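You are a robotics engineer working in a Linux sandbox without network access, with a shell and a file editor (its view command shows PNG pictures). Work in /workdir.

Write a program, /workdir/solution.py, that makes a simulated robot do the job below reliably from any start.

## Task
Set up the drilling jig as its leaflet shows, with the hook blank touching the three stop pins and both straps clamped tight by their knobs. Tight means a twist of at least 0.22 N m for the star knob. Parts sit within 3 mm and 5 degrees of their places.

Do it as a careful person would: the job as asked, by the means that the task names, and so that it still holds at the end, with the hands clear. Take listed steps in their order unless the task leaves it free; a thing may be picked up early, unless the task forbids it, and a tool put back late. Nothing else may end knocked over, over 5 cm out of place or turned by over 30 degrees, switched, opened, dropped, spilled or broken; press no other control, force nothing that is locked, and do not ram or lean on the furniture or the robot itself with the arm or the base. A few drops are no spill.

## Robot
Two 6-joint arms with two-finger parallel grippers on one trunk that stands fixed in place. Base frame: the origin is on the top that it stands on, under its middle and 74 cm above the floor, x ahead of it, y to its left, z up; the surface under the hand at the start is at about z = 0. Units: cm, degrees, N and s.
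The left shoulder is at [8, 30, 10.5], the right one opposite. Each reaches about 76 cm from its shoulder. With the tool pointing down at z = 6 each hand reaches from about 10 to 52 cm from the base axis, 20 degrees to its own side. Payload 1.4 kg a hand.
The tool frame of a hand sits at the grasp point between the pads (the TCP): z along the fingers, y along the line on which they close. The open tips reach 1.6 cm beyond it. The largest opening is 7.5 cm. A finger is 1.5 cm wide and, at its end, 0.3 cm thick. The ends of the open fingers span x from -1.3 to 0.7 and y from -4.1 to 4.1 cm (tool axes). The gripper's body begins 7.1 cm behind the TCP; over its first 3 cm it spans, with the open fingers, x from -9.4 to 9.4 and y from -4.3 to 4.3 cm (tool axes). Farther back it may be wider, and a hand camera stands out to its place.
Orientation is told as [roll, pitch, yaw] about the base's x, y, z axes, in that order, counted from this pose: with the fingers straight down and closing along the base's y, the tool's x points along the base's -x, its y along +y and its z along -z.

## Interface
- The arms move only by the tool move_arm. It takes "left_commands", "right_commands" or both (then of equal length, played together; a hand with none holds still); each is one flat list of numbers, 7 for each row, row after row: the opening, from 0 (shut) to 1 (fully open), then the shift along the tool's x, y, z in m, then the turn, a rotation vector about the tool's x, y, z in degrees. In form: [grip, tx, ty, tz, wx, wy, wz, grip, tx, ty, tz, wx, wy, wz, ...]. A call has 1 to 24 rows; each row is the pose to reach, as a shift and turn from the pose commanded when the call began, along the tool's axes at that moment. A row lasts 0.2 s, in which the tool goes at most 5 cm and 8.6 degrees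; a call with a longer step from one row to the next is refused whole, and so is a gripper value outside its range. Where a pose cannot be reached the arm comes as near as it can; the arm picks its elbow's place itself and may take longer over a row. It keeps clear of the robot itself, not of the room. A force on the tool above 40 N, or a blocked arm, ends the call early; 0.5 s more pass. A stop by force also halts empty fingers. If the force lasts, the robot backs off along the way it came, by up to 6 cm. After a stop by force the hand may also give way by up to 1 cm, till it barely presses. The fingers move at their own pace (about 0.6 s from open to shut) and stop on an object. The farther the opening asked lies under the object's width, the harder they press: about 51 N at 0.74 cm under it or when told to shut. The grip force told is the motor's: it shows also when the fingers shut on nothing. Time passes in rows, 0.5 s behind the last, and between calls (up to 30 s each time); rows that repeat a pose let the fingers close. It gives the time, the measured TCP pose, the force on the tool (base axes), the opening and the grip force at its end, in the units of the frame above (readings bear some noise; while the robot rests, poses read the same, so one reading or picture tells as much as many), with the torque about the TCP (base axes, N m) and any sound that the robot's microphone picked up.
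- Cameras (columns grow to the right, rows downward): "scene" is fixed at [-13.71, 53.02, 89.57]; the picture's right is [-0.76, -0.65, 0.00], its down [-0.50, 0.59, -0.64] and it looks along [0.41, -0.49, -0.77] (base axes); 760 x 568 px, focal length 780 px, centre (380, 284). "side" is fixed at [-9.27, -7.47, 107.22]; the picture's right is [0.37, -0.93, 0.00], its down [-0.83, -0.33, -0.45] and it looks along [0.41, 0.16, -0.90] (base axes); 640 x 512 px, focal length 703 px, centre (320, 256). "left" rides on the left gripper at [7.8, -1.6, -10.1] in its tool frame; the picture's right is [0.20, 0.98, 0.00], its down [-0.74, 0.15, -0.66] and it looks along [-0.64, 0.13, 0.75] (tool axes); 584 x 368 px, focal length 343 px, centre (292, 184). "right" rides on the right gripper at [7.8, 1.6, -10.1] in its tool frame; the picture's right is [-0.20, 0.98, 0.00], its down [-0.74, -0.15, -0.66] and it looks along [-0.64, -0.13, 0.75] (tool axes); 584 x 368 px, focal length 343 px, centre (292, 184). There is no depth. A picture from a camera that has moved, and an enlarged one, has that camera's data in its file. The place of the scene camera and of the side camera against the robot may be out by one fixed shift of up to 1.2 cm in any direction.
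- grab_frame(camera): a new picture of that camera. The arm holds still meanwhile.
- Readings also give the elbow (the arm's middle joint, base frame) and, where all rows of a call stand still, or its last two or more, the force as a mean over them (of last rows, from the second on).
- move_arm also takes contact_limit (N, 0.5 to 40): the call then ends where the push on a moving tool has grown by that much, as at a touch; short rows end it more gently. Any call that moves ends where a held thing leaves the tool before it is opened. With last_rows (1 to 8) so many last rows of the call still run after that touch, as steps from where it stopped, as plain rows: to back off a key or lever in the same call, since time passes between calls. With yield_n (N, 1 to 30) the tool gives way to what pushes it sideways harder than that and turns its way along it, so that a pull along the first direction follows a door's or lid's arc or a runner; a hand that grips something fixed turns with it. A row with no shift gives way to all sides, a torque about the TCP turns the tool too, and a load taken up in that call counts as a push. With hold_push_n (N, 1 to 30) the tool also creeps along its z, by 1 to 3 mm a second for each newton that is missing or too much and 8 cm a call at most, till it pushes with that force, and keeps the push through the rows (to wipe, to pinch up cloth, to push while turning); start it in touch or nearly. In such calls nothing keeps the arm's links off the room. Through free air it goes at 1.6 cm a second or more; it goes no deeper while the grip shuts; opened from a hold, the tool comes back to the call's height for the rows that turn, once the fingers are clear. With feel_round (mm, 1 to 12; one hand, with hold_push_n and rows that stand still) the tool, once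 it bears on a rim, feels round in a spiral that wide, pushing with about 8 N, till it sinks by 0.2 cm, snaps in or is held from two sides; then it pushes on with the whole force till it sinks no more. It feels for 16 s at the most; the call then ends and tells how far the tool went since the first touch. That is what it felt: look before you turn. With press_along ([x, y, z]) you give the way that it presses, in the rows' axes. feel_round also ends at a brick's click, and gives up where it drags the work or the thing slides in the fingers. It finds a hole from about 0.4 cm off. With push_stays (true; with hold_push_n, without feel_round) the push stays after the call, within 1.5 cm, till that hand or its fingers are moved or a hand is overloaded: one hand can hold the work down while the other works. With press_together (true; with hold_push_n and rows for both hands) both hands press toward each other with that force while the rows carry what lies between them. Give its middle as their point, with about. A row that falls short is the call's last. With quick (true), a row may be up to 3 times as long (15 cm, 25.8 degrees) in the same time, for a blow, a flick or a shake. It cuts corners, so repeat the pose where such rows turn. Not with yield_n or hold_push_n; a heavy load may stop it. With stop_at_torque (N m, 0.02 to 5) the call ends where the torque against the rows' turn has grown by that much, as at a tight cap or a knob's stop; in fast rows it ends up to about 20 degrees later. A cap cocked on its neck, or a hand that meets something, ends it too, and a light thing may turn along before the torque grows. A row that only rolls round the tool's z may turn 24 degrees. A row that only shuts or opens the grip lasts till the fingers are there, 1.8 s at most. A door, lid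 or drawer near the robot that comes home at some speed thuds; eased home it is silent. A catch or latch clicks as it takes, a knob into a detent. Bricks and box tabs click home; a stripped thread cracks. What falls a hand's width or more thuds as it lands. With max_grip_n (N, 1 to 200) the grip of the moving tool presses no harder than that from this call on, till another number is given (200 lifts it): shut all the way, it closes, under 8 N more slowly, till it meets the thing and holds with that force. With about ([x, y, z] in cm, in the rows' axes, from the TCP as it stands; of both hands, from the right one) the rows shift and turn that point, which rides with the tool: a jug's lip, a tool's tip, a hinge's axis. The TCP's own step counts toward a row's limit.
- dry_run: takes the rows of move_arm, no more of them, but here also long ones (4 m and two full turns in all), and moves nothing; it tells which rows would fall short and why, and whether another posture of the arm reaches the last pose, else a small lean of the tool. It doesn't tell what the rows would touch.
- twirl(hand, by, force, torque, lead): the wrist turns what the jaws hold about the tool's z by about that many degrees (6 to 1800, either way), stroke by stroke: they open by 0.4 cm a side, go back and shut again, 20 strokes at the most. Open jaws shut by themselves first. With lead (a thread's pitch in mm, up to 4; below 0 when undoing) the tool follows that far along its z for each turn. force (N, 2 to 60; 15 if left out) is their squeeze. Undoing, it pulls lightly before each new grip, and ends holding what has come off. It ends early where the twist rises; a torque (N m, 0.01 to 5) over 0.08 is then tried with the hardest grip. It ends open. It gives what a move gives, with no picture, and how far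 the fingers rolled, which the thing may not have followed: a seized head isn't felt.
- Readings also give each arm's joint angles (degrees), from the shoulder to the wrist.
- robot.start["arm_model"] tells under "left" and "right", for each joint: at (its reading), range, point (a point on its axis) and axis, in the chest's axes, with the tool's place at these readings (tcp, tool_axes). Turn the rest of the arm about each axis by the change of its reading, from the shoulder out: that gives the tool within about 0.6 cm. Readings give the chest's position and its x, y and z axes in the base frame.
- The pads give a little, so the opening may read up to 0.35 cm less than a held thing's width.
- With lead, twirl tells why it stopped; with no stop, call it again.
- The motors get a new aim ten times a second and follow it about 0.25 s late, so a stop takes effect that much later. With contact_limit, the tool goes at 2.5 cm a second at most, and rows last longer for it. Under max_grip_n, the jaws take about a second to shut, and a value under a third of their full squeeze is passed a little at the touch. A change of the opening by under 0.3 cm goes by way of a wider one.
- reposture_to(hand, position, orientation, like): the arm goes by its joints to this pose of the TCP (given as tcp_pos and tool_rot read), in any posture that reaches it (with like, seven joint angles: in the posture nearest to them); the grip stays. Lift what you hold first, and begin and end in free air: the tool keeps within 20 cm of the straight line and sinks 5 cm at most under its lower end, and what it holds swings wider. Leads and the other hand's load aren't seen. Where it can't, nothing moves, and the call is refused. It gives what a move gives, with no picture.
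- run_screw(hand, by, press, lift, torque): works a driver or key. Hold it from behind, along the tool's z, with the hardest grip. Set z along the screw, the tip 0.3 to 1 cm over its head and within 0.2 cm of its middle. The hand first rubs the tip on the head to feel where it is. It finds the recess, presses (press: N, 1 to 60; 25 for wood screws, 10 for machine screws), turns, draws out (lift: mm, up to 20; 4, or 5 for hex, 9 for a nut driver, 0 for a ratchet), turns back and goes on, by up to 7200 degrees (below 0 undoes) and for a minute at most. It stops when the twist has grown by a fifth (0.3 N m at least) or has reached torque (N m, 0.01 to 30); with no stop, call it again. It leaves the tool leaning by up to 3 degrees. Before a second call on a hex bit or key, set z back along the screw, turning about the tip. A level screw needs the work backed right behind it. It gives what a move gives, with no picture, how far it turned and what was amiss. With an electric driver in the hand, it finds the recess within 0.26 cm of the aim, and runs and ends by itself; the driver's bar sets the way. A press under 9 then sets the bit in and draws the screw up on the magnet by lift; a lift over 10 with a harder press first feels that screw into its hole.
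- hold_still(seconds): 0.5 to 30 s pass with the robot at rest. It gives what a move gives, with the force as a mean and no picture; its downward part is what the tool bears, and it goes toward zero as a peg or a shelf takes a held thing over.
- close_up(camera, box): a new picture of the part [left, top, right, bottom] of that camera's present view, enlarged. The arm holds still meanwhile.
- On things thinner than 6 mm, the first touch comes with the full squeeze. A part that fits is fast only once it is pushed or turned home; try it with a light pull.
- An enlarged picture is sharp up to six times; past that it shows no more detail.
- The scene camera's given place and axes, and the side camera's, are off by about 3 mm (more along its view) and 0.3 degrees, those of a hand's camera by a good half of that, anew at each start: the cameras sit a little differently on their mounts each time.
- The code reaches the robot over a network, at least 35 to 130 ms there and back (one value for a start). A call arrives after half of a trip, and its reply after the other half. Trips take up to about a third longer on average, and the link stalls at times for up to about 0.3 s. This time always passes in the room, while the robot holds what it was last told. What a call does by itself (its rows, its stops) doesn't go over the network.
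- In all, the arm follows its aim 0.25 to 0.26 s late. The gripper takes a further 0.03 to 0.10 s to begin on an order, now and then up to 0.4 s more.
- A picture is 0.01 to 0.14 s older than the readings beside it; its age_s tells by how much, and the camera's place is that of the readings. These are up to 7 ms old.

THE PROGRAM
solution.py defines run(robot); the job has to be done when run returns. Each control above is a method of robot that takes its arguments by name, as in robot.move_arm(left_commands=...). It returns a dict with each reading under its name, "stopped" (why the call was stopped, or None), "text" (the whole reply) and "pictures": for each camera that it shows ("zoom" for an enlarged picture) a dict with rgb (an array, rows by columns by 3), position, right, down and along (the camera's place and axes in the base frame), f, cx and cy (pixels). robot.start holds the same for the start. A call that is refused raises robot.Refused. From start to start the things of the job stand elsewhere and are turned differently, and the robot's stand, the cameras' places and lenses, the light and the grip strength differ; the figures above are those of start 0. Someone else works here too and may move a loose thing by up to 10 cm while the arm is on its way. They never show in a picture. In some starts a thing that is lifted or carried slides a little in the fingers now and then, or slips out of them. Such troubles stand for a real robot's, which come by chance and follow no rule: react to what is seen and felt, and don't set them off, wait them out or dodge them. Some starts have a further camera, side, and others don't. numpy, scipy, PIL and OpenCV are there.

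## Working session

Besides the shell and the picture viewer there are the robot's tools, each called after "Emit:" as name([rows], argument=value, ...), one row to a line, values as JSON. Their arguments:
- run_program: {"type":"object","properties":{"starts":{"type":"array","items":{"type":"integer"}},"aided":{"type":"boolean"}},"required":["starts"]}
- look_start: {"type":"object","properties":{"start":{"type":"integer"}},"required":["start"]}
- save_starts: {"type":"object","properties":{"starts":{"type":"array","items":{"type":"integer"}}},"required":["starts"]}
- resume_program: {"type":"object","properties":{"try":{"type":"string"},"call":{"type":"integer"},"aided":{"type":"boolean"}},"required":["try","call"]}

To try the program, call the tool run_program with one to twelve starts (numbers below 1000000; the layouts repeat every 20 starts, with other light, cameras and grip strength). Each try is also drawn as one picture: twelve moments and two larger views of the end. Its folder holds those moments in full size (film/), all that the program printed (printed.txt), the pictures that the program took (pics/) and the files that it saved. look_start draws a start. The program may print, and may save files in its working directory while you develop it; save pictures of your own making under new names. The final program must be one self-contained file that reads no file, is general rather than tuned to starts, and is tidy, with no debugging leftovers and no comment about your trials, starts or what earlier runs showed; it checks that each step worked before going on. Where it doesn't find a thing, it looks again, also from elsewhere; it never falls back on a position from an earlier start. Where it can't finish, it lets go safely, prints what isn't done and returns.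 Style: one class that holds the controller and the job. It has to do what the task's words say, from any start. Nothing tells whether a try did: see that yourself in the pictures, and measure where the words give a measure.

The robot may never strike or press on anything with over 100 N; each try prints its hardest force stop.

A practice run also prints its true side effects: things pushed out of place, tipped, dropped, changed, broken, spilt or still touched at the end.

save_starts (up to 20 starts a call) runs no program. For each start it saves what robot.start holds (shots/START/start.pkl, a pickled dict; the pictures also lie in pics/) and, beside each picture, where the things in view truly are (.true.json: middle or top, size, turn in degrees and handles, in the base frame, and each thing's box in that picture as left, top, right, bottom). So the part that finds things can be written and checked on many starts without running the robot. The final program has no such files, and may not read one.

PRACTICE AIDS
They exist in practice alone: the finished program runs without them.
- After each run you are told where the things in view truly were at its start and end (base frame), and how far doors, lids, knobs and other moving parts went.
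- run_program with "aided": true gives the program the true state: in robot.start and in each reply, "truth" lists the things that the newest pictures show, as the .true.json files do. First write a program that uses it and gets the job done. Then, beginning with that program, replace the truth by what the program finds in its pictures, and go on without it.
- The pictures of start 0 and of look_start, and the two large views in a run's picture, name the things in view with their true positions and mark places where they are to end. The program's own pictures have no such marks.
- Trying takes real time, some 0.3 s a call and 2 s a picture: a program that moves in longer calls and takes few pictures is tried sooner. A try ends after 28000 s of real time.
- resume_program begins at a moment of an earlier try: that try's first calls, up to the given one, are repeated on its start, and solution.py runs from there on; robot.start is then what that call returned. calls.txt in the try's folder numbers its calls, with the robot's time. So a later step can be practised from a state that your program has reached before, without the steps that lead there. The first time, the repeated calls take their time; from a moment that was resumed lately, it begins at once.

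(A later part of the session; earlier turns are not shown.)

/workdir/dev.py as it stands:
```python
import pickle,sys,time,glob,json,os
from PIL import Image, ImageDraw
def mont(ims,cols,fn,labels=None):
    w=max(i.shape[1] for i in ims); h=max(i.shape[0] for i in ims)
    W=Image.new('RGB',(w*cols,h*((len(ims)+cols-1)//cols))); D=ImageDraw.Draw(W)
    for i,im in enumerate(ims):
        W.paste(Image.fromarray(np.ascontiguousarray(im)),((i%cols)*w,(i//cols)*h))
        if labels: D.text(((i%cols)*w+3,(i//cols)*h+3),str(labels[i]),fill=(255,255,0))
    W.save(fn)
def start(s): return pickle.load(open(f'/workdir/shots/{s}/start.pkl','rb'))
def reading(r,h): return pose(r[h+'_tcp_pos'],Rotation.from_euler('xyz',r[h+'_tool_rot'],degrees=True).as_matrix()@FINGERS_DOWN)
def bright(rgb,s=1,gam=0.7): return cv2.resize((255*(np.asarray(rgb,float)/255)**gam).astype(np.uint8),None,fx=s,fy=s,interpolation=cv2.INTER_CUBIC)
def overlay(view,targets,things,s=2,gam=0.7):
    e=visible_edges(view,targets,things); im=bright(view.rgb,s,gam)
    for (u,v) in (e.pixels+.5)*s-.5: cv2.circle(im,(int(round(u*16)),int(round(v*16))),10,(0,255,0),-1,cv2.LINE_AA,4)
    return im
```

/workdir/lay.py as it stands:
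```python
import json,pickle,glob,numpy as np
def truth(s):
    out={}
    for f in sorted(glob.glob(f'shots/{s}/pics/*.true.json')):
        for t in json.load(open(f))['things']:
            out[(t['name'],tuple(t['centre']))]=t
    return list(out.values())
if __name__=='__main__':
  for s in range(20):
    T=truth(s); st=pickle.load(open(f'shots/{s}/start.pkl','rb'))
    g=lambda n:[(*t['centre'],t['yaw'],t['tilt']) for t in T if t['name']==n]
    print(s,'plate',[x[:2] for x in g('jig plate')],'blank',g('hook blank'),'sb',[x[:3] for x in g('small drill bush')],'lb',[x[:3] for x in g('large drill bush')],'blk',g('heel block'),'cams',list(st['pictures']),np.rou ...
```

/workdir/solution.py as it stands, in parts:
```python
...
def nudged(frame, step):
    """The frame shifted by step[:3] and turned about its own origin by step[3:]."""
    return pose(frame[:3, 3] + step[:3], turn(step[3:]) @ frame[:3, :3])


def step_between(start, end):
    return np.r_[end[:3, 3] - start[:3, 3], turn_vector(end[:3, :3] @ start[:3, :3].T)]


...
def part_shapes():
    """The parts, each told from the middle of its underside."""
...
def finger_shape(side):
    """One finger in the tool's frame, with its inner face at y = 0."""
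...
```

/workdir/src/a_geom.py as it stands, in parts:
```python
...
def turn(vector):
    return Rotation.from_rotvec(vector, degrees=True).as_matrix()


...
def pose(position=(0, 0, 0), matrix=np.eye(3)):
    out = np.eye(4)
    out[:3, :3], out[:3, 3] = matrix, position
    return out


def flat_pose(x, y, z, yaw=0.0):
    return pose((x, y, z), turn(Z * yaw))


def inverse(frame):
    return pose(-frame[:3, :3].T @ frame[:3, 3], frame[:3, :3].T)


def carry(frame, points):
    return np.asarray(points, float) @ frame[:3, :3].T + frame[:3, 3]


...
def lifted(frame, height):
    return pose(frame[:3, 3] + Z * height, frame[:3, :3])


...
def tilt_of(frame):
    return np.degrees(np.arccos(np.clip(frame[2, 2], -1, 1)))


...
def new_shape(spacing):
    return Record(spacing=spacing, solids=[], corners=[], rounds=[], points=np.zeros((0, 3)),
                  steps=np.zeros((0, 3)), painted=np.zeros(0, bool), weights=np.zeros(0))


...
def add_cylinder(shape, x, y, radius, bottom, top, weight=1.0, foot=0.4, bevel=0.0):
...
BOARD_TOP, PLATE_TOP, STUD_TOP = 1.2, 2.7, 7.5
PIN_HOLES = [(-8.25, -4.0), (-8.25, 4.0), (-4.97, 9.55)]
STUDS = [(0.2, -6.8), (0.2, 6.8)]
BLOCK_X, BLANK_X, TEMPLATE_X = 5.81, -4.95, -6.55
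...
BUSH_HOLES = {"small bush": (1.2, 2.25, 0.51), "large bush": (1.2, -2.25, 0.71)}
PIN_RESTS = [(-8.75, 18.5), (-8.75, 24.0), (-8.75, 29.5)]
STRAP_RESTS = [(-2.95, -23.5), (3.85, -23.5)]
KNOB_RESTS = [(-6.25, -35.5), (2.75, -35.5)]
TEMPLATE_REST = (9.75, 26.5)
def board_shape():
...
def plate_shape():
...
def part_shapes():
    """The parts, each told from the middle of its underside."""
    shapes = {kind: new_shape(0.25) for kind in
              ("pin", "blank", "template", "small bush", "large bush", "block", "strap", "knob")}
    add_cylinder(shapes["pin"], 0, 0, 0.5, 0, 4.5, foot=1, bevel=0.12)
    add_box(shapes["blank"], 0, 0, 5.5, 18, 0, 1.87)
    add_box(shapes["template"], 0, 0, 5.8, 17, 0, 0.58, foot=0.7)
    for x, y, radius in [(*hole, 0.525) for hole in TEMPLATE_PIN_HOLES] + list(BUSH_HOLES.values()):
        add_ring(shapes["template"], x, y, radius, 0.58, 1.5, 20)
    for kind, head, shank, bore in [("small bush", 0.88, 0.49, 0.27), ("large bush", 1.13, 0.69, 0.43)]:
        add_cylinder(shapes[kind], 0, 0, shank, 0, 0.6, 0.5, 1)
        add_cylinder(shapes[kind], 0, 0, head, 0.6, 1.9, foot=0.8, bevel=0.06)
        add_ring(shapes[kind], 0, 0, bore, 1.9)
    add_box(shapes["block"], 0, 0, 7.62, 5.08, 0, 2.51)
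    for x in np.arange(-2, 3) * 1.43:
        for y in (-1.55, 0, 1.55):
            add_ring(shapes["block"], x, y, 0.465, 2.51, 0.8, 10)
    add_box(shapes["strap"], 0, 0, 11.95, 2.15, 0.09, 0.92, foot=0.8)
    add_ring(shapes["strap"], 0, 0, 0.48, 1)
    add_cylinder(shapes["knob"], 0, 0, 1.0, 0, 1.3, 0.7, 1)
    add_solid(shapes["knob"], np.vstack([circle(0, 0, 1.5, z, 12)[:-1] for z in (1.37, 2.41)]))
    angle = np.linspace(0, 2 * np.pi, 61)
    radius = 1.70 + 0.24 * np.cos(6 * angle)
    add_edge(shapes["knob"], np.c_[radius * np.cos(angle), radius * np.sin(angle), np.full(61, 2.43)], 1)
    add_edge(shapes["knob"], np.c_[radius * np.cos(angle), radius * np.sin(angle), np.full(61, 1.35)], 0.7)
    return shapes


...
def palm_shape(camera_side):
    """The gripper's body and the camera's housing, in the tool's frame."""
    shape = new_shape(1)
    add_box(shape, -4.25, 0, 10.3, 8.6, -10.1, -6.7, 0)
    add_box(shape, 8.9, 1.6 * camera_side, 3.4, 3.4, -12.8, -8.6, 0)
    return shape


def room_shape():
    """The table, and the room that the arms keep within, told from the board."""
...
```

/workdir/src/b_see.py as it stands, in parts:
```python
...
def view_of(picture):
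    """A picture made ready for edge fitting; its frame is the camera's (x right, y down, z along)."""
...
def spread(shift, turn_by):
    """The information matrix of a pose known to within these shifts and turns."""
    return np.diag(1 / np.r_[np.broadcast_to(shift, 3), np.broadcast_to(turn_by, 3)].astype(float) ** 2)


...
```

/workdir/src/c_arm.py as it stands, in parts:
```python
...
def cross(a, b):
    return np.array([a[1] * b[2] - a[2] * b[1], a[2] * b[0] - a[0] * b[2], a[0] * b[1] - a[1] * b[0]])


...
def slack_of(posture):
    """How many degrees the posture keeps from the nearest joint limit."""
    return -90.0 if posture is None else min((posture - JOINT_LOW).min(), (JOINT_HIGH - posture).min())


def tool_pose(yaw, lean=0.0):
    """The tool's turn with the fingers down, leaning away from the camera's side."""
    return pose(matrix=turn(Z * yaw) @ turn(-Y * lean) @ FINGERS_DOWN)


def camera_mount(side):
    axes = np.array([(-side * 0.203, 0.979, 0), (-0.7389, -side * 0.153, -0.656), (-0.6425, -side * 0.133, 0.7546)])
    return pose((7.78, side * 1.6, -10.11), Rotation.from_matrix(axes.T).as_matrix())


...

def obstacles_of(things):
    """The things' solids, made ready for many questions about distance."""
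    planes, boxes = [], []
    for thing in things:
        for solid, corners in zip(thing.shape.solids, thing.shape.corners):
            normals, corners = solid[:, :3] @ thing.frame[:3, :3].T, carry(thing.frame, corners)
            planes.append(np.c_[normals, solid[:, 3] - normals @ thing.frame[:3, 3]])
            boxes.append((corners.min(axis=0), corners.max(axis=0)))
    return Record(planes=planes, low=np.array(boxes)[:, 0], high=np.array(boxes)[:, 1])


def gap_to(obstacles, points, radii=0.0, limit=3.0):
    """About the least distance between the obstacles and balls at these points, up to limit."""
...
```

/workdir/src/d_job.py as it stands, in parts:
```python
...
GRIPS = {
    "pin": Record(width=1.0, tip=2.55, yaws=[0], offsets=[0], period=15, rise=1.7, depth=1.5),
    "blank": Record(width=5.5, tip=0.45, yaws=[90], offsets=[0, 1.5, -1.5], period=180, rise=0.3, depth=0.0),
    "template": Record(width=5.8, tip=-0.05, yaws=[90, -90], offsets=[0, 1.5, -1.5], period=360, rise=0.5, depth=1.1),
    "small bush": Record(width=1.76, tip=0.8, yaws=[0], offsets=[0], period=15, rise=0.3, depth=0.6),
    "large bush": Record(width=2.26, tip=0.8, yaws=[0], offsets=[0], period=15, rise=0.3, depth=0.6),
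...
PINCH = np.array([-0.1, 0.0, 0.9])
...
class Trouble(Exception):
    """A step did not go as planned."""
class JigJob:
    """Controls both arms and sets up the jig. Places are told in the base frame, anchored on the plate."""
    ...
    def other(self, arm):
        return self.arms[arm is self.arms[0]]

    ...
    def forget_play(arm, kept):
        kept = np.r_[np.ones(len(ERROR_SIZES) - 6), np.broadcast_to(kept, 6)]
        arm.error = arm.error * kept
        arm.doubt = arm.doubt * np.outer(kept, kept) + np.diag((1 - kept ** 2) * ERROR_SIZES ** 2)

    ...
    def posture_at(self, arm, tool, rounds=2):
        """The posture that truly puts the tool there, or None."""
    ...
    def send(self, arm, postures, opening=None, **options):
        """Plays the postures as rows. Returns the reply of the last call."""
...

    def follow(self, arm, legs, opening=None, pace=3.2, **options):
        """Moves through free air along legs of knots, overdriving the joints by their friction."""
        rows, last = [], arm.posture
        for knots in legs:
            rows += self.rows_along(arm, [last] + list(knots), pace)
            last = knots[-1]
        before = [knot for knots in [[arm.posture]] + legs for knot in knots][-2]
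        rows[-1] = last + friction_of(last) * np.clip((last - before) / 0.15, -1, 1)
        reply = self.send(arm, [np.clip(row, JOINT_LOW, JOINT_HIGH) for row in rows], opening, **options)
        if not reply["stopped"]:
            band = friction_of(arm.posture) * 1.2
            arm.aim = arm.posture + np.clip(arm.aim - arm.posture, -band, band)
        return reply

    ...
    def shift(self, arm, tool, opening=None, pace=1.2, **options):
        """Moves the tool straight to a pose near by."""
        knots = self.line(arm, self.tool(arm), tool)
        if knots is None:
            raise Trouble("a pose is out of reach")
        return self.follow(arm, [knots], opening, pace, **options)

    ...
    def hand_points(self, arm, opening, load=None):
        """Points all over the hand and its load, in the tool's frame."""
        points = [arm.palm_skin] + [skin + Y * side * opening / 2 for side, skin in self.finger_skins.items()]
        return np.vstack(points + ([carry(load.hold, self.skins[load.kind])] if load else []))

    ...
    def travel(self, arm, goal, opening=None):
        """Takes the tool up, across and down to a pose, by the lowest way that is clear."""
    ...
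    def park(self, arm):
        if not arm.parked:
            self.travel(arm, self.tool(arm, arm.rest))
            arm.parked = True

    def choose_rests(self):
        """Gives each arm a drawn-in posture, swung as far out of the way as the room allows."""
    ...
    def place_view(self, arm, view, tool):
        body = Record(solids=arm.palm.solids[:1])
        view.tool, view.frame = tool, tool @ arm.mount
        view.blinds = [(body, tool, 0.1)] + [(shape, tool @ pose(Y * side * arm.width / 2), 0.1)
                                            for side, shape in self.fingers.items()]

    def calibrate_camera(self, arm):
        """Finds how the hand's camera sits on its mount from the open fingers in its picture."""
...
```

```bash
cd /workdir && cat > src/e_plan.py <<'E'

    # ------------------------------------------------------------ choosing hand and grasp

    @staticmethod
    def grasps(kind):
        """The ways to hold a part, as poses of the tool on it, the plainest first."""
        grip, found = GRIPS[kind], []
        for lean in (0, 7, 13, 19, 25, 30, -10):
            height = grip.tip + 0.66 * np.cos(np.radians(lean)) + 0.66 * abs(np.sin(np.radians(lean)))
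            for yaw in grip.yaws:
                for offset in grip.offsets:
                    tool = flat_pose(0, 0, height, yaw) @ pose(-offset * X) @ tool_pose(0, lean) @ pose(-PINCH)
                    found.append(Record(tool=tool, lean=lean, cost=(lean / 11) ** 2 + abs(offset) * 0.5))
        return sorted(found, key=lambda grasp: grasp.cost)

    def stance(self, arm, kind, frame, grasp, rise, obstacles, period, rolls=(0,)):
        """The best way for the arm to hold a part at frame with this grasp, or None.

        Its tool is the tool's pose told from frame, its spin the turn of the part that it goes with.
        """
        options, found = [], []
        for spin in range(0, 360, period):
            for roll in rolls:
                tool = flat_pose(0, 0, 0, spin) @ grasp.tool @ pose(PINCH + Z * -abs(roll) / 25, turn(X * roll)) @ pose(-PINCH)
                high = self.posture_at(arm, lifted(frame @ tool, rise + 0.5), 1)
                low = self.posture_at(arm, lifted(frame @ tool, 0.3), 1) if slack_of(high) > 1.5 else None
                slack = min(slack_of(low), slack_of(high))
                if slack > 1.5:
                    cost = max(0, 6 - slack) * 0.4 + (low[5] / 80) ** 2 + abs(low[4]) / 30 + abs(roll) / 3
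                    options.append(Record(cost=cost, tool=tool, spin=spin, posture=low))
        points = self.hand_points(arm, GRIPS[kind].width + 1.4)
        for option in sorted(options, key=lambda option: option.cost):
            if found and option.cost > min(other.cost for other in found):
                break
            gap = self.gap(arm, option.posture, points, obstacles)
            if gap > 0.12:
                option.cost += max(0, 0.7 - gap) * 4
                found.append(option)
        return min(found, key=lambda option: option.cost, default=None)

    def best_leg(self, thing, start, end, final, known):
        """The cheapest single carry of the thing from start to end, or None. known keeps stances found."""
        grip, obstacles, best = GRIPS[thing.kind], known.setdefault("obstacles", self.obstacles(thing)), None
        for number, grasp in enumerate(self.grasps(thing.kind)):
            if best and grasp.cost > best.cost or (final and thing.kind == "knob" and grasp.lean):
                break
            for arm in self.arms:
                keys = [(arm.hand, number, frame.tobytes(), role) for frame, role in ((start, "pick"), (end, "put"))]
                if keys[0] not in known:
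                    rolls = (0, 7, -7, 14, -14) if thing.kind == "block" else (0,)
                    known[keys[0]] = self.stance(arm, thing.kind, start, grasp, grip.rise, obstacles, grip.period, rolls)
                if known[keys[0]] and keys[1] not in known:
                    period = 15 if thing.kind == "knob" else grip.period
                    known[keys[1]] = self.stance(arm, thing.kind, end, grasp, grip.depth * final, obstacles, period)
                pick, put = known[keys[0]], known.get(keys[1])
                if pick and put and (best is None or grasp.cost + pick.cost + put.cost < best.cost):
                    best = Record(arm=arm, grasp=grasp, pick=pick, put=put, end=end, final=final,
                                  cost=grasp.cost + pick.cost + put.cost)
        return best

    def free_spots(self, thing, count=5):
        """Poses where the thing can be put down between the arms, clear of all else."""
        obstacles, spots = self.obstacles(thing), []
        body = self.skins[thing.kind] * (1, 1, 0) + Z * 0.6
        yaws = (0, 45, 90, 135) if GRIPS[thing.kind].period >= 180 else (0,)
        places = sorted(((x, y) for x in range(10, 40, 2) for y in range(-14, 15, 2)),
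                        key=lambda place: np.hypot(place[0] - 14, abs(place[1]) + 20))
        for x, y in places:
            if all(np.hypot(x - spot[0, 3], y - spot[1, 3]) > 3.9 for spot in spots):
                for yaw in yaws:
                    frame = self.resting(thing.shape, x, y, yaw)
                    wide = np.vstack([carry(frame, body) + shift * 2.0 for shift in (X, -X, Y, -Y)])
                    if tilt_of(frame) < 0.1 and gap_to(obstacles, wide) > 0.5 and self.edge_distance(frame) > 2:
                        spots.append(frame)
            if len({spot[:2, 3].tobytes() for spot in spots}) >= count:
                break
        return spots

    def edge_distance(self, frame):
        place = carry(inverse(self.board.frame), frame[:3, 3])
        return abs(max(abs(place[0] - 12.25) - 26, abs(place[1]) - 43))

    def resting(self, shape, x, y, yaw):
        """How a part lies at this place: on the board, on the table, or aslant across the board's edge."""
        place = carry(inverse(self.board.frame), (x, y, 0))[:2] - (12.25, 0)
        axis = np.argmax(np.abs(place) - (26, 43))
        beyond, outward = abs(place[axis]) - (26, 43)[axis], self.board.frame[:3, axis] * np.sign(place[axis])
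        corners = np.vstack(shape.corners)
        extent = (corners[corners[:, 2] < 0.2] @ turn(Z * yaw).T @ outward).max()
        if beyond <= 0 or beyond >= extent or extent < 1.5:
            return flat_pose(x, y, BOARD_TOP * (beyond <= 0), yaw)
        slope = np.arcsin(min(BOARD_TOP / (beyond + extent), 0.5))
        return pose((x, y, BOARD_TOP - beyond * np.tan(slope)), turn(cross(Z, outward) * np.degrees(slope)) @ turn(Z * yaw))

    def plan(self, thing, goal):
        """The next carry of the thing: to its goal, or to a spot from where a hand can take it there."""
        known = {}
        best = self.best_leg(thing, thing.frame, goal, True, known)
        least = best.cost if best else np.inf
        for spot in self.free_spots(thing) if least > 7 else []:
            second = self.best_leg(thing, spot, goal, True, known)
            first = second and second.cost + 5 < least and self.best_leg(thing, thing.frame, spot, False, known)
            if first and first.cost + second.cost + 5 < least:
                best, least = first, first.cost + second.cost + 5
        if best is None:
            raise Trouble(f"no hand can take the {thing.kind} to its place")
        return best

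    # ------------------------------------------------------------ the scene

    def lay_out(self, frame):
        """Sets down the board, the plate and the parts that have rests on the board."""
        self.board = Record(kind="board", shape=board_shape(), frame=frame)
        self.plate = Record(kind="plate", shape=plate_shape(), frame=frame)
        pole = new_shape(1)
        add_cylinder(pole, 0, 0, 6, 0, 90, 0)
        self.fixtures = [Record(shape=room_shape(), frame=frame), Record(shape=pole, frame=np.eye(4))]
        self.things = [self.board, self.plate]
        for kind, places, height, yaw in [("pin", PIN_RESTS, BOARD_TOP, 0), ("template", [TEMPLATE_REST], 2.2, 0),
                                          ("strap", STRAP_RESTS, 2.2, 90), ("knob", KNOB_RESTS, 2.0, 0)]:
            for x, y in places:
                self.add_part(kind, frame @ flat_pose(x, y, height, yaw))

    def add_part(self, kind, frame):
        self.things.append(Record(kind=kind, shape=self.shapes[kind], frame=frame, placed=False))
        return self.things[-1]

    def on_plate(self, x, y, z=PLATE_TOP):
        return self.plate.frame @ flat_pose(x, y, z)
E
cat > devtruth.py <<'E'
KINDS={'hook blank':('blank',90,.95),'small drill bush':('small bush',0,0),'large drill bush':('large bush',0,0),'heel block':('block',90,0)}
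def world_from_truth(job,T):
    b=[t for t in T if 'board' in t['name']][0]['centre']
    job.lay_out(flat_pose(b[0]-12.25,b[1],0))
    for t in T:
        if t['name'] in KINDS:
            k,y,_=KINDS[t['name']]; job.add_part(k,job.resting(job.shapes[k],*t['centre'][:2],t['yaw']+y))
    job.choose_rests()
def goals(job):
    G=[('pin',job.on_plate(*h,BOARD_TOP)) for h in PIN_HOLES]+[('blank',job.on_plate(BLANK_X,0)),('template',job.on_plate(TEMPLATE_X,0,4.6))]
    G+=[(k,job.on_plate(TEMPLATE_X+x,y,4.6)) for k,(x,y,r) in BUSH_HOLES.items()]
    G+=[('block',job.on_plate(BLOCK_X,y)) for x,y in STUDS]+[('strap',job.on_plate(x,y,5.22)) for x,y in STUDS]+[('knob',job.on_plate(x,y,6.2)) for x,y in STUDS]
    return G
E
cat > t9.py <<'E'
import glob
exec(''.join(open(f).read() for f in sorted(glob.glob('src/*.py'))+['dev.py','devtruth.py']))
from lay import truth
for s in map(int,sys.argv[1:]):
    t0=time.time(); job=JigJob(Record(start=start(s))); world_from_truth(job,truth(s)); out=[]
    for k,g in goals(job):
        c=[t for t in job.things if t.kind==k and not t.placed]; th=min(c,key=lambda t:t.frame[1,3]); txt=k+':'
        for i in range(3):
            t=time.time()
            try: leg=job.plan(th,g)
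            except Trouble as e: txt+=' FAIL'; break
            txt+=' %s l%d c%.1f'%(leg.arm.hand[0],leg.grasp.lean,leg.cost)+('' if leg.final else '->%s'%leg.end[:2,3])+('(%.0fs)'%(time.time()-t) if time.time()-t>2 else '')
            th.frame=leg.end
            if leg.final: break
        th.frame=g; th.placed=True; out.append(txt)
    print(s,[a.rest[0] for a in job.arms],'%.0fs'%(time.time()-t0),' | '.join(out))
E
python3 t9.py 0 1 4 10 16 18 2>&1 | tail -30
```

```text
0 [np.float64(60.0), np.float64(-30.0)] 1s pin: l l0 c0.0 | pin: l l0 c0.0 | pin: l l0 c0.0 | blank: l l0 c1.2 | template: l l0 c3.0 | small bush: r l7 c1.2 | large bush: l l0 c0.7 | block: r l0 c1.0 | block: r l25 c6.6 | strap: r l0 c0.8 | strap: r l19 c6.8 | knob: r l0 c0.4 | knob: r l0 c0.0->[14.  4.] l l0 c0.0
1 [np.float64(60.0), np.float64(-10.0)] 2s pin: l l0 c0.0 | pin: l l0 c0.0 | pin: l l0 c0.0 | blank: l l0 c1.1 | template: l l0 c3.6 | small bush: l l0 c1.2 | large bush: r l13 c2.2 | block: r l13 c3.9 | block: l l-10 c1.4 | strap: l l7 c1.0 | strap: l l13 c2.7 | knob: r l0 c0.0->[14.  4.] l l0 c0.0 | knob: r l0 c0.0->[14.  4.] l l0 c0.0
4 [np.float64(60.0), np.float64(-30.0)] 4s pin: l l0 c0.0 | pin: l l0 c0.0 | pin: l l0 c0.0 | blank: l l0 c0.9 | template: l l0 c3.0 | small bush: r l7 c1.2 | large bush: r l0 c0.7 | block: r l0 c4.1 | block: r l0 c0.6->[14.  0.](3s) l l0 c0.1 | strap: r l0 c0.8 | strap: r l19 c6.8 | knob: r l0 c0.4 | knob: r l0 c0.0->[14.  4.] l l0 c0.0
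Traceback (most recent call last):
  File "/workdir/t9.py", line 5, in <module>
    t0=time.time(); job=JigJob(Record(start=start(s))); world_from_truth(job,truth(s)); out=[]
                                                        ~~~~~~~~~~~~~~~~^^^^^^^^^^^^^^
  File "<string>", line 1021, in world_from_truth
IndexError: list index out of range
```

```bash
cd /workdir && sed -i "s/    b=\[t for t in T if 'board' in t\['name'\]\]\[0\]\['centre'\]/    b=[t for t in T if 'template' in t['name']][0]['centre']/; s/flat_pose(b\[0\]-12.25,b\[1\],0)/flat_pose(b[0]-9.75,b[1]-26.5,0)/" devtruth.py && sed -i 's/\[a.rest\[0\] for a/[int(a.rest[0]) for a/' t9.py && python3 t9.py 2 3 5 6 7 8 9 10 11 12 13 14 15 16 17 18 19 2>&1 | tail -30
```

```text
2 [60, -20] 4s pin: l l0 c0.0 | pin: l l0 c0.0 | pin: l l0 c0.0 | blank: l l0 c1.3 | template: l l0 c3.3 | small bush: l l0 c2.6 | large bush: l l0 c0.7 | block: r l7 c1.1 | block: r l0 c0.4->[14.  0.](3s) l l0 c0.1 | strap: r l7 c1.6 | strap: l l25 c6.4 | knob: r l0 c1.6 | knob: r l0 c0.0->[14.  4.] l l0 c0.0
3 [60, -10] 4s pin: l l0 c0.0 | pin: l l0 c0.0 | pin: l l0 c0.0 | blank: l l0 c1.1 | template: l l0 c3.6 | small bush: r l19 c4.0 | large bush: l l0 c0.8 | block: l l13 c2.4 | block: r l0 c0.9->[14.  0.](3s) l l0 c0.1 | strap: l l7 c1.0 | strap: l l13 c2.7 | knob: r l0 c0.0->[14.  4.] l l0 c0.0 | knob: r l0 c0.0->[14.  4.] l l0 c0.0
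5 [60, -30] 2s pin: l l0 c0.0 | pin: l l0 c0.0 | pin: l l0 c0.0 | blank: l l0 c1.2 | template: l l0 c3.0 | small bush: l l0 c1.0 | large bush: r l0 c2.0 | block: r l0 c1.9 | block: r l25 c6.7 | strap: r l0 c0.8 | strap: r l19 c6.8 | knob: r l0 c0.4 | knob: r l0 c0.0->[14.  4.] l l0 c0.0
6 [60, -40] 1s pin: l l0 c0.0 | pin: l l0 c0.0 | pin: l l0 c0.0 | blank: l l0 c0.8 | template: l l0 c2.7 | small bush: r l0 c1.2 | large bush: r l0 c0.8 | block: r l0 c0.7 | block: r l7 c1.1 | strap: r l0 c0.9 | strap: r l7 c2.1 | knob: r l0 c0.0 | knob: r l0 c1.6
7 [60, -30] 2s pin: l l0 c0.0 | pin: l l0 c0.0 | pin: l l0 c0.0 | blank: l l0 c1.3 | template: l l0 c3.0 | small bush: r l7 c1.5 | large bush: l l0 c0.9 | block: r l0 c1.6 | block: l l13 c5.5 | strap: r l0 c0.8 | strap: r l19 c6.8 | knob: r l0 c0.4 | knob: r l0 c0.0->[14.  4.] l l0 c0.0
8 [60, -30] 1s pin: l l0 c0.0 | pin: l l0 c0.0 | pin: l l0 c0.0 | blank: l l0 c1.0 | template: l l0 c3.0 | small bush: r l0 c1.3 | large bush: l l0 c0.7 | block: r l0 c1.6 | block: r l25 c6.3 | strap: r l0 c0.8 | strap: r l19 c6.8 | knob: r l0 c0.4 | knob: r l0 c0.0->[14.  4.] l l0 c0.0
9 [60, -20] 4s pin: l l0 c0.0 | pin: l l0 c0.0 | pin: l l0 c0.0 | blank: l l0 c0.9 | template: l l0 c3.3 | small bush: l l0 c0.7 | large bush: r l7 c1.2 | block: r l7 c1.3 | block: r l0 c0.5->[14.  0.](2s) l l0 c0.1 | strap: r l7 c1.6 | strap: l l25 c6.4 | knob: r l0 c1.6 | knob: r l0 c0.0->[14.  4.] l l0 c0.0
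10 [60, -60] 1s pin: r l0 c0.0 | pin: r l0 c0.3 | pin: l l0 c0.4 | blank: r l7 c2.3 | template: l l13 c5.5 | small bush: r l0 c0.9 | large bush: r l0 c0.7 | block: r l19 c3.4 | block: r l0 c0.4 | strap: r l0 c0.6 | strap: r l0 c0.9 | knob: r l0 c0.0 | knob: r l0 c0.1
11 [60, -30] 4s pin: l l0 c0.0 | pin: l l0 c0.0 | pin: l l0 c0.0 | blank: l l0 c1.0 | template: l l0 c3.0 | small bush: r l-10 c4.4 | large bush: l l0 c1.0 | block: r l0 c1.3 | block: r l0 c1.1->[14.  0.](3s) l l0 c0.1 | strap: r l0 c0.8 | strap: r l19 c6.8 | knob: r l0 c0.4 | knob: r l0 c0.0->[14.  4.] l l0 c0.0
12 [60, -30] 2s pin: l l0 c0.0 | pin: l l0 c0.0 | pin: l l0 c0.0 | blank: l l0 c1.1 | template: l l0 c2.9 | small bush: r l0 c0.7 | large bush: r l0 c0.9 | block: r l0 c0.3 | block: r l13 c4.5 | strap: r l0 c0.8 | strap: r l-10 c4.1 | knob: r l0 c0.0 | knob: r l0 c0.0->[ 10. -10.] l l0 c1.0
13 [60, -30] 2s pin: l l0 c0.0 | pin: l l0 c0.0 | pin: l l0 c0.0 | blank: l l0 c1.2 | template: l l0 c3.0 | small bush: r l7 c1.2 | large bush: r l0 c0.8 | block: r l13 c2.0 | block: r l25 c6.6 | strap: r l0 c0.8 | strap: r l19 c6.8 | knob: r l0 c0.4 | knob: r l0 c0.0->[14.  4.] l l0 c0.0
14 [60, -10] 4s pin: l l0 c0.0 | pin: l l0 c0.0 | pin: l l0 c0.0 | blank: l l0 c1.1 | template: l l0 c3.6 | small bush: r l19 c3.8 | large bush: r l13 c2.2 | block: r l13 c5.2 | block: r l13 c2.0->[14.  4.](3s) l l0 c0.1 | strap: l l7 c1.0 | strap: l l13 c2.7 | knob: r l0 c0.0->[14.  4.] l l0 c0.0 | knob: r l0 c0.0->[14.  4.] l l0 c0.0
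15 [60, -30] 1s pin: l l0 c0.0 | pin: l l0 c0.0 | pin: l l0 c0.0 | blank: l l0 c1.2 | template: l l0 c3.0 | small bush: r l7 c1.2 | large bush: r l0 c0.8 | block: r l0 c1.3 | block: r l25 c6.5 | strap: r l0 c0.8 | strap: r l19 c6.8 | knob: r l0 c0.4 | knob: r l0 c0.0->[14.  4.] l l0 c0.0
16 [60, -30] 1s pin: l l0 c0.0 | pin: l l0 c0.0 | pin: l l0 c0.0 | blank: l l0 c1.2 | template: l l0 c3.0 | small bush: r l19 c3.8 | large bush: r l7 c1.2 | block: r l0 c0.7 | block: r l25 c6.7 | strap: r l0 c0.8 | strap: r l19 c6.8 | knob: r l0 c0.4 | knob: r l0 c0.0->[14.  4.] l l0 c0.0
17 [60, -10] 2s pin: l l0 c0.0 | pin: l l0 c0.0 | pin: l l0 c0.0 | blank: l l0 c1.1 | template: l l0 c3.6 | small bush: l l19 c3.8 | large bush: l l0 c0.7 | block: r l13 c4.0 | block: l l25 c6.1 | strap: l l7 c1.0 | strap: l l13 c2.7 | knob: r l0 c0.0->[14.  4.] l l0 c0.0 | knob: r l0 c0.0->[14.  4.] l l0 c0.0
18 [60, -50] 1s pin: l l7 c0.4 | pin: l l0 c0.0 | pin: l l0 c0.0 | blank: l l0 c1.1 | template: l l0 c2.9 | small bush: r l0 c0.7 | large bush: r l0 c1.0 | block: r l0 c0.3 | block: r l7 c6.3 | strap: r l0 c1.1 | strap: r l7 c2.2 | knob: r l0 c0.1 | knob: r l0 c1.3
19 [60, -30] 4s pin: l l0 c0.0 | pin: l l0 c0.0 | pin: l l0 c0.0 | blank: l l0 c1.2 | template: l l0 c3.0 | small bush: r l7 c1.2 | large bush: r l0 c0.8 | block: r l0 c1.4 | block: r l0 c0.6->[14.  0.](3s) l l0 c0.1 | strap: r l0 c0.8 | strap: r l19 c6.8 | knob: r l0 c0.4 | knob: r l0 c0.0->[14.  4.] l l0 c0.0
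```

```bash
cd /workdir && python3 - <<'E'
s=open('/workdir/src/d_job.py').read()
s=s.replace('''    def follow(self, arm, legs, opening=None, pace=3.2, **options):
        """Moves through free air along legs of knots, overdriving the joints by their friction."""''','''    def follow(self, arm, legs, opening=None, pace=3.2, free=True, **options):
        """Moves along legs of knots, overdriving the joints by their friction at the end.

        In free air the joints rest within their friction of the aim, which keeps the aim known.
        """''').replace('''        if not reply["stopped"]:
            band''','''        if free and not reply["stopped"]:
            band''')
open('/workdir/src/d_job.py','w').write(s)
E
cat > src/f_handle.py <<'E'

    # ------------------------------------------------------------ handling parts

    def set_opening(self, arm, opening):
        self.send(arm, [arm.aim], opening)

    def relax(self, arm):
        """Takes the aim back to where the arm is, so that it no longer pushes."""
        self.send(arm, [arm.posture])

    def press(self, arm, force, way=-Z, rows=2, **options):
        """Pushes along a way with this force, the rows standing still."""
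        along = self.tool(arm)[:3, :3].T @ way
        reply = self.send(arm, [arm.aim] * rows, hold_push_n=force, press_along=[float(value) for value in along], **options)
        arm.aim = arm.posture
        return reply

    def fit_held(self, arm, view, play=1.0):
        """Fits the held part's pose in the hand. It can slide along the pads and pivot between them."""
        thing = arm.held
        lever = np.radians(np.cross(np.eye(3), thing.hold[:3, 3] - PINCH)).T
        carried = np.block([[np.eye(3), lever], [np.zeros((3, 3)), np.eye(3)]])
        doubt = carried @ np.linalg.inv(spread((0.06 * play, 0.05, 0.06 * play), (0.6, 1.2 * play, 0.6))) @ carried.T
        tool, model = view.tool, Record(shape=thing.shape, frame=thing.hold)
        others = [Record(shape=other.shape, frame=inverse(tool) @ other.frame) for other in self.things if other is not thing]
        self.place_view(arm, view, np.eye(4))
        result = fit(view, [model], others + [model], {0: (thing.hold, np.linalg.inv(doubt))}, None,
                     (3, 1.5, 0.8) if play <= 1 else (8, 5, 3, 1.5, 0.8))
        self.place_view(arm, view, tool)
        return Record(hold=model.frame, support=result.share[0], shown=result.amount[0], cost=result.cost)

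    def watch(self, arm, loose=()):
        """Looks at the surroundings and at the part in the hand."""
        view = self.look(arm, loose)
        found = self.fit_held(arm, view)
        arm.held.hold, arm.held.support = found.hold, found.support
        arm.held.frame = view.tool @ found.hold
        return view

    def pick(self, leg, thing):
        arm, grip = leg.arm, GRIPS[thing.kind]
        self.park(self.other(arm))
        over = np.vstack(thing.shape.corners)[:, 2].max() - grip.tip + 0.6
        lying = spread((0.3, 0.3, 0.03), (0.4, 0.4, 4)) if tilt_of(thing.frame) < 3 else spread(0.3, 4)
        self.travel(arm, lifted(thing.frame @ leg.pick.tool, over + 1.5), grip.width + 1.6)
        self.look(arm, [(thing, lying)])
        self.shift(arm, lifted(thing.frame @ leg.pick.tool, over))
        self.look(arm, [(thing, lying)])
        self.settle(arm, lifted(thing.frame @ leg.pick.tool, over), 0.12, 0.3)
        self.shift(arm, thing.frame @ leg.pick.tool)
        self.look(arm, [(thing, lying)])
        self.settle(arm, thing.frame @ leg.pick.tool, 0.08, 0.1)
        self.set_opening(arm, 0)
        if abs(arm.width - grip.width) > 0.6:
            raise Trouble(f"the fingers did not close on the {thing.kind}")
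        view = self.look(arm, [(thing, spread((0.2, 0.2, 0.04), (1.5, 1.5, 3)))])
        thing.frame = thing.frame @ flat_pose(0, 0, 0, leg.pick.spin)
        arm.held, thing.hold = thing, inverse(view.tool) @ thing.frame
        self.shift(arm, lifted(self.tool(arm), grip.rise + 0.8))
        self.forget_play(arm, 0.3)
        self.watch(arm)

    def hover(self, arm, frame, tolerance=0.05):
        """Brings the held part to rest at frame, by eye."""
        for _ in range(4):
            self.watch(arm)
            miss = step_between(arm.held.frame, frame)
            if np.linalg.norm(miss[:2]) < tolerance * 1.3 and abs(miss[2]) < 0.2 and np.linalg.norm(miss[3:]) < 1:
                return
            self.settle(arm, frame @ inverse(arm.held.hold), tolerance, 0.15)

    def let_go(self, arm, extra=1.2):
        thing = arm.held
        thing.frame = self.tool(arm) @ thing.hold
        self.relax(arm)
        self.set_opening(arm, arm.width + extra)
        arm.held = None
        self.forget_play(arm, 0.3)
        self.shift(arm, lifted(self.tool(arm), np.vstack(thing.shape.corners)[:, 2].max() - GRIPS[thing.kind].tip + 1.2))
E
cat > devlog.py <<'E'
import pickle,time,traceback
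class Rob:
    def __init__(s,r): s.r=r; s.start=r.start; s.Refused=r.Refused; s.n=0; s.pic=0; s.t=0; s.truth=r.start.get('truth'); s.last=None
    def __getattr__(s,name):
        def call(**kw):
            rep=getattr(s.r,name)(**kw); s.n+=1; s.t=rep.get('t',s.t); s.last=rep
            if rep.get('truth'): s.truth=rep['truth']
            if name in('grab_frame','close_up'): s.pic+=1
            if rep.get('stopped') or any(w in rep.get('text','') for w in('reach','leant','sound','heard')) or 'hold_push_n' in kw or name=='twirl':
                print('   !',s.n,name,{k:v for k,v in kw.items() if 'commands' not in k},[l for l in rep['text'].split('\n') if not l.startswith(('left_','right_','chest','t:'))],rep.get('stopped'))
            return rep
        return call
def f2(a): return '['+' '.join('%.2f'%x for x in np.ravel(a))+']'
class Dev(JigJob):
    LOG=[]; quiet=False
    def say(s,*a): print('%d|%.0fs'%(s.robot.n,s.robot.t),*a)
    def snap(s,tag,arm,view):
        s.LOG.append(dict(tag=tag,pic=s.robot.pic,n=s.robot.n,hand=arm.hand if arm else None,frame=view.frame,f=view.f,centre=view.centre,tool=getattr(view,'tool',None),width=arm.width if arm else 0,mount=arm.mount if arm else None,
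            posture=arm.posture if arm else None,things=[(t.kind,t.frame,any(t is a.held for a in s.arms),getattr(t,'hold',None)) for t in s.things]))
    def look(s,arm,loose=(),view=None):
        e=s.tool(arm); fr=[t.frame for t,_ in loose]; t0=time.process_time(); v=super().look(arm,loose,view); r=v.result
        if not s.quiet or not v.sure: s.say(' look',s.robot.pic,arm.hand[0],'sure' if v.sure else 'UNSURE','%.2f/%d c%.0f'%(r.total,r.amount.sum(),r.cost),'d',f2(step_between(e,v.tool)),*['%s %.2f/%d %s'%(t.kind,t.support,t.shown,f2(step_between(f,t.frame))) for (t,_),f in zip(loose,fr)],'%.1fs'%(time.process_time()-t0))
        s.snap('look',arm,v); return v
    def fit_held(s,arm,view,play=1.0):
        r=super().fit_held(arm,view,play)
        if not s.quiet: s.say('   held p%g %.2f/%d'%(play,r.support,r.shown),'d',f2(step_between(arm.held.hold,r.hold)),'y %.2f'%r.hold[1,3],'w',arm.width)
        return r
    def settle(s,arm,tool,*a,**k):
        n=s.robot.n; m=step_between(s.tool(arm),tool); super().settle(arm,tool,*a,**k)
        if not s.quiet: s.say('   settle',s.robot.n-n,f2(m),'->',f2(step_between(s.tool(arm),tool)))
    def true_of(s,thing):
        N={'pin':'stop pin','blank':'hook blank','template':'drilling template','small bush':'small drill bush','large bush':'large drill bush','block':'heel block','strap':'clamp strap','knob':'star knob'}[thing.kind]
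        c=[t for t in s.robot.truth or [] if t['name']==N]
        if not c: return None
        t=min(c,key=lambda t:np.linalg.norm(np.array(t['centre'][:2])-thing.frame[:2,3])); return t['centre'],t['yaw'],t['tilt'],t['foot_top_z']
    def dump(s): pickle.dump(s.LOG,open('log.pkl','wb'))
E
cat > exp2.py <<'E'
def survey(j):
    for arm in j.arms: j.calibrate_camera(arm); print('mount',f2(step_between(camera_mount(arm.side),arm.mount)))
    for arm in j.arms: j.look(arm)
def run(robot):
    R=Rob(robot); j=Dev(R); world_from_truth(j,R.truth)
    try:
        survey(j)
        for num,(k,g) in enumerate(goals(j)[:5]):
            c=[t for t in j.things if t.kind==k and not t.placed]; th=min(c,key=lambda t:t.frame[1,3]); grip=GRIPS[k]
            leg=j.plan(th,g); arm=leg.arm; j.say('==',k,arm.hand,leg.grasp.lean,'%.1f'%leg.cost,leg.final)
            j.pick(leg,th); j.say('picked',f2(th.hold[:3,3]),j.true_of(th))
            if k=='blank': g=g@pose((0.25,-0.25,0))
            g=g@flat_pose(0,0,0,leg.put.spin); entry=lifted(g,grip.depth)
            j.travel(arm,lifted(entry,1.0)@inverse(th.hold))
            off=np.r_[[0,0.2,-0.3,0,0][num]*np.array([.7,.7,0]),0,0,0]
            j.hover(arm,nudged(lifted(entry,0.35),off))
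            def st(tag): j.say(tag,f2(step_between(g,j.tool(arm)@th.hold)),'F',arm.force,arm.torque,arm.width)
            st('hover')
            j.shift(arm,nudged(lifted(entry,-0.5),off)@inverse(th.hold),pace=0.3,free=False); st('entered')
            j.watch(arm); st('seen')
            if grip.depth and (j.tool(arm)@th.hold)[2,3]>entry[2,3]-0.25:
                j.press(arm,10,feel_round=4); st('felt'); j.watch(arm); st('seen')
            elif grip.depth:
                j.shift(arm,lifted(j.tool(arm),-(grip.depth-0.5+0.5)),pace=0.4,free=False); st('down'); j.watch(arm); st('seen')
            if k=='blank':
                for d in ((-.25,0,0),(-.25,0,0),(0,.25,0),(0,.25,0)):
                    j.shift(arm,nudged(j.tool(arm),np.r_[d,0,0,0]),pace=0.2,free=False); j.watch(arm); st('push')
            j.let_go(arm); j.look(arm,[(th,spread((.2,.2,.1),2))]); j.say('result',f2(step_between(g,th.frame)),j.true_of(th)); th.placed=True
    except Exception: traceback.print_exc(file=sys.stdout)
    j.dump()
import sys
E
cat > mk.sh <<'E'
#!/bin/bash
cat src/*.py "$@" > solution.py; python3 -m py_compile solution.py
E
chmod +x mk.sh; ./mk.sh devlog.py devtruth.py exp2.py
cat > ov.py <<'E'
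import glob
exec(''.join(open(f).read() for f in sorted(glob.glob('/workdir/src/*.py'))+['/workdir/dev.py']))
SH=part_shapes(); SH['board']=board_shape(); SH['plate']=plate_shape(); FG={s:finger_shape(s) for s in(-1,1)}
def picfile(run,n): return glob.glob(f'/workdir/runs/{run}/pics/{n:03d}_*.png')[0]
def load(run,e):
    rgb=np.array(Image.open(picfile(run,e['pic'])).convert('RGB')); F=e['frame']
    v=view_of(dict(rgb=rgb,f=e['f'],cx=e['centre'][0]+.5,cy=e['centre'][1]+.5,position=F[:3,3],right=F[:3,0],down=F[:3,1],along=F[:3,2]))
    if e['hand']: v.tool=e['tool']; v.blinds=[(Record(solids=palm_shape(1).solids[:1]),e['tool'],.1)]+[(FG[s],e['tool']@pose(Y*s*e['width']/2),.1) for s in(-1,1)]
    T=[Record(kind=k,shape=SH[k],frame=e['tool']@hold if held and e['hand'] else f) for k,f,held,hold in e['things']]
    return v,T
if __name__=='__main__':
    run=sys.argv[1]; L=pickle.load(open(f'/workdir/runs/{run}/log.pkl','rb')); ims=[]; lab=[]; raw='raw' in sys.argv
    N=[int(a) for a in sys.argv[2:] if a.isdigit()]; sc=1.5 if len(N)<=4 else 1
    for n in N:
        E=[e for e in L if e['pic']==n]
        if E and not raw: v,T=load(run,E[-1]); ims.append(overlay(v,T,T,sc))
        else: ims.append(bright(np.array(Image.open(picfile(run,n)).convert('RGB')),sc))
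        lab.append(n)
    mont(ims,2 if len(N)<=4 else 3,'/workdir/tmp/a.png',lab)
E
```

```text
(no output)
```

Emit:
run_program(starts=[0], aided=true)

```text
start 0: the program ran to its end; ended at 224 s after 179 calls; force stops 0; side effects: none; picture: runs/007_start0/film.png
truly, at the start (base frame, cm): stop pin middle [26.0, 22.5, 3.5], turned -90.0 degrees; stop pin middle [26.0, 28.0, 3.5], turned -90.0 degrees; stop pin middle [26.0, 33.5, 3.5], turned -90.0 degrees; hook blank middle [34.5, 30.5, 2.2], turned -87.0 degrees; drilling template middle [44.5, 30.5, 2.5], turned -90.0 degrees; small drill bush middle [43.7, -13.4, 2.2], turned -9.0 degrees; large drill bush middle [17.8, 5.2, 1.0], turned -83.0 degrees; heel block middle [46.7, -20.4, 2.5], turned -56.0 degrees; clamp strap middle [31.8, -19.5, 2.7], turned 0.0 degrees; heel block middle [49.7, -30.7, 2.5], turned -140.0 degrees; clamp strap middle [38.6, -19.5, 2.7], turned 0.0 degrees; star knob middle [28.5, -31.5, 3.3], turned -90.0 degrees; star knob middle [37.5, -31.5, 3.3], turned -90.0 degrees; jig plate middle [34.7, 4.0, 4.4], turned -90.0 degrees; drilling jig project board middle [47.0, 4.0, 1.4], turned -90.0 degrees; drilling jig leaflet middle [63.2, 4.0, 14.5], turned -90.0 degrees
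truly, at the end (base frame, cm): stop pin middle [25.8, 1.8, 3.3], turned -162.0 degrees; stop pin middle [22.3, 11.7, 1.7], turned -175.0 degrees; stop pin middle [29.8, 13.5, 3.9], turned -150.0 degrees; hook blank middle [29.9, 4.0, 3.8], turned -91.0 degrees; drilling template middle [28.3, 4.0, 5.0], turned -90.0 degrees; small drill bush middle [43.7, -13.4, 2.2], turned -8.0 degrees; large drill bush middle [17.8, 5.2, 1.0], turned -83.0 degrees; heel block middle [46.7, -20.4, 2.5], turned -56.0 degrees; clamp strap middle [31.8, -19.5, 2.7], turned 0.0 degrees; heel block middle [49.7, -30.7, 2.5], turned -140.0 degrees; clamp strap middle [38.6, -19.5, 2.7], turned 0.0 degrees; star knob middle [28.5, -31.5, 3.3], turned -90.0 degrees; star knob middle [37.5, -31.5, 3.3], turned -90.0 degrees; jig plate middle [34.8, 4.0, 4.4], turned -90.0 degrees; drilling jig project board middle [47.0, 4.0, 1.4], turned -90.0 degrees; drilling jig leaflet middle [63.2, 4.0, 14.5], turned -90.0 degrees
0 -0.08 0.04 0.13] 0.1s
150|199s    settle 6 [-0.23 0.02 -0.00 0.04 0.32 0.13] -> [0.03 -0.11 0.06 -0.05 -0.18 -0.20]
152|200s  look 52 l sure 0.88/276 c1 d [-0.01 0.05 -0.03 0.07 0.04 0.06] template 0.89/257 [-0.00 -0.07 0.00 0.05 -0.31 -0.07] 0.1s
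154|202s  look 53 l sure 0.83/37 c0 d [-0.00 0.01 0.01 0.01 -0.00 0.00] 0.0s
154|202s    held p1 0.86/254 d [-0.00 -0.00 0.01 0.19 0.02 0.05] y 0.01 w 5.75
154|202s picked [-0.32 0.01 1.44] ([44.4, 30.5, 3.4], -90.0, 1, [3.1, 3.8])
156|207s  look 54 l sure 0.73/446 c1 d [0.05 0.03 0.02 -0.01 -0.02 0.20] 0.1s
156|207s    held p1 0.83/256 d [-0.02 0.00 0.03 -0.10 -0.19 0.05] y 0.01 w 5.75
160|210s    settle 4 [-0.08 0.21 -0.74 0.25 0.49 0.10] -> [-0.01 -0.03 0.04 -0.05 -0.02 -0.10]
161|210s  look 55 l sure 0.70/463 c17 d [-0.14 -0.14 -0.02 -0.13 0.13 -0.30] 0.1s
161|210s    held p1 0.85/241 d [-0.00 0.00 0.01 0.11 0.06 -0.04] y 0.02 w 5.75
163|212s    settle 2 [0.11 0.09 0.07 0.00 -0.25 0.10] -> [0.01 -0.02 0.03 -0.10 -0.14 -0.01]
164|212s  look 56 l sure 0.70/500 c3 d [0.05 0.03 -0.02 0.06 -0.10 0.13] 0.1s
164|212s    held p1 0.86/236 d [-0.00 -0.00 0.00 -0.00 0.05 -0.02] y 0.01 w 5.75
169|217s    settle 5 [-0.03 -0.05 0.04 -0.18 -0.08 -0.12] -> [0.01 0.03 0.01 -0.10 -0.07 0.08]
170|217s  look 57 l sure 0.70/496 c4 d [0.08 0.05 -0.02 0.01 -0.12 0.13] 0.1s
170|217s    held p1 0.86/235 d [0.00 0.00 -0.00 -0.01 -0.01 -0.01] y 0.01 w 5.75
171|218s    settle 1 [-0.06 -0.01 0.02 -0.13 0.03 -0.03] -> [-0.05 -0.00 0.01 -0.03 0.13 -0.03]
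171|218s hover [0.05 0.00 1.44 0.03 -0.13 0.03] F [ 1.1 -1.8 -0.1] [-0.03 -0.01  0.  ] 5.75
172|219s entered [-0.02 0.05 0.64 0.06 -0.01 0.03] F [ 1.7 -2.6  1.2] [ 0.03 -0.01 -0.06] 5.75
173|219s  look 58 l sure 0.70/490 c3 d [0.01 0.05 0.03 0.12 -0.04 0.03] 0.1s
173|219s    held p1 0.85/233 d [0.01 -0.00 -0.00 -0.03 -0.04 0.02] y 0.01 w 5.75
173|219s seen [-0.02 0.10 0.66 0.10 -0.05 0.03] F [ 1.7 -2.6  1.2] [ 0.03 -0.01 -0.06] 5.75
174|221s down [0.10 0.00 0.27 -0.21 -0.45 0.02] F [ 2.2 -2.5  4.8] [ 0.   -0.09 -0.02] 5.75
175|221s  look 59 l sure 0.68/479 c2 d [-0.02 -0.00 0.04 0.05 0.02 0.01] 0.1s
175|221s    held p1 0.85/229 d [0.00 -0.00 0.00 0.05 0.00 -0.00] y 0.01 w 5.75
175|221s seen [0.08 0.01 0.30 -0.19 -0.39 0.03] F [ 2.2 -2.5  4.8] [ 0.   -0.09 -0.02] 5.75
179|224s  look 60 l sure 0.74/840 c8 d [-0.03 -0.04 -0.01 -0.01 -0.04 -0.00] template 0.91/237 [-0.02 0.01 -0.27 0.22 0.52 -0.02] 0.1s
179|224s result [0.06 0.02 0.03 0.04 0.13 0.01] ([28.3, 4.0, 5.0], -90.0, 0, [4.7, 5.3])
```

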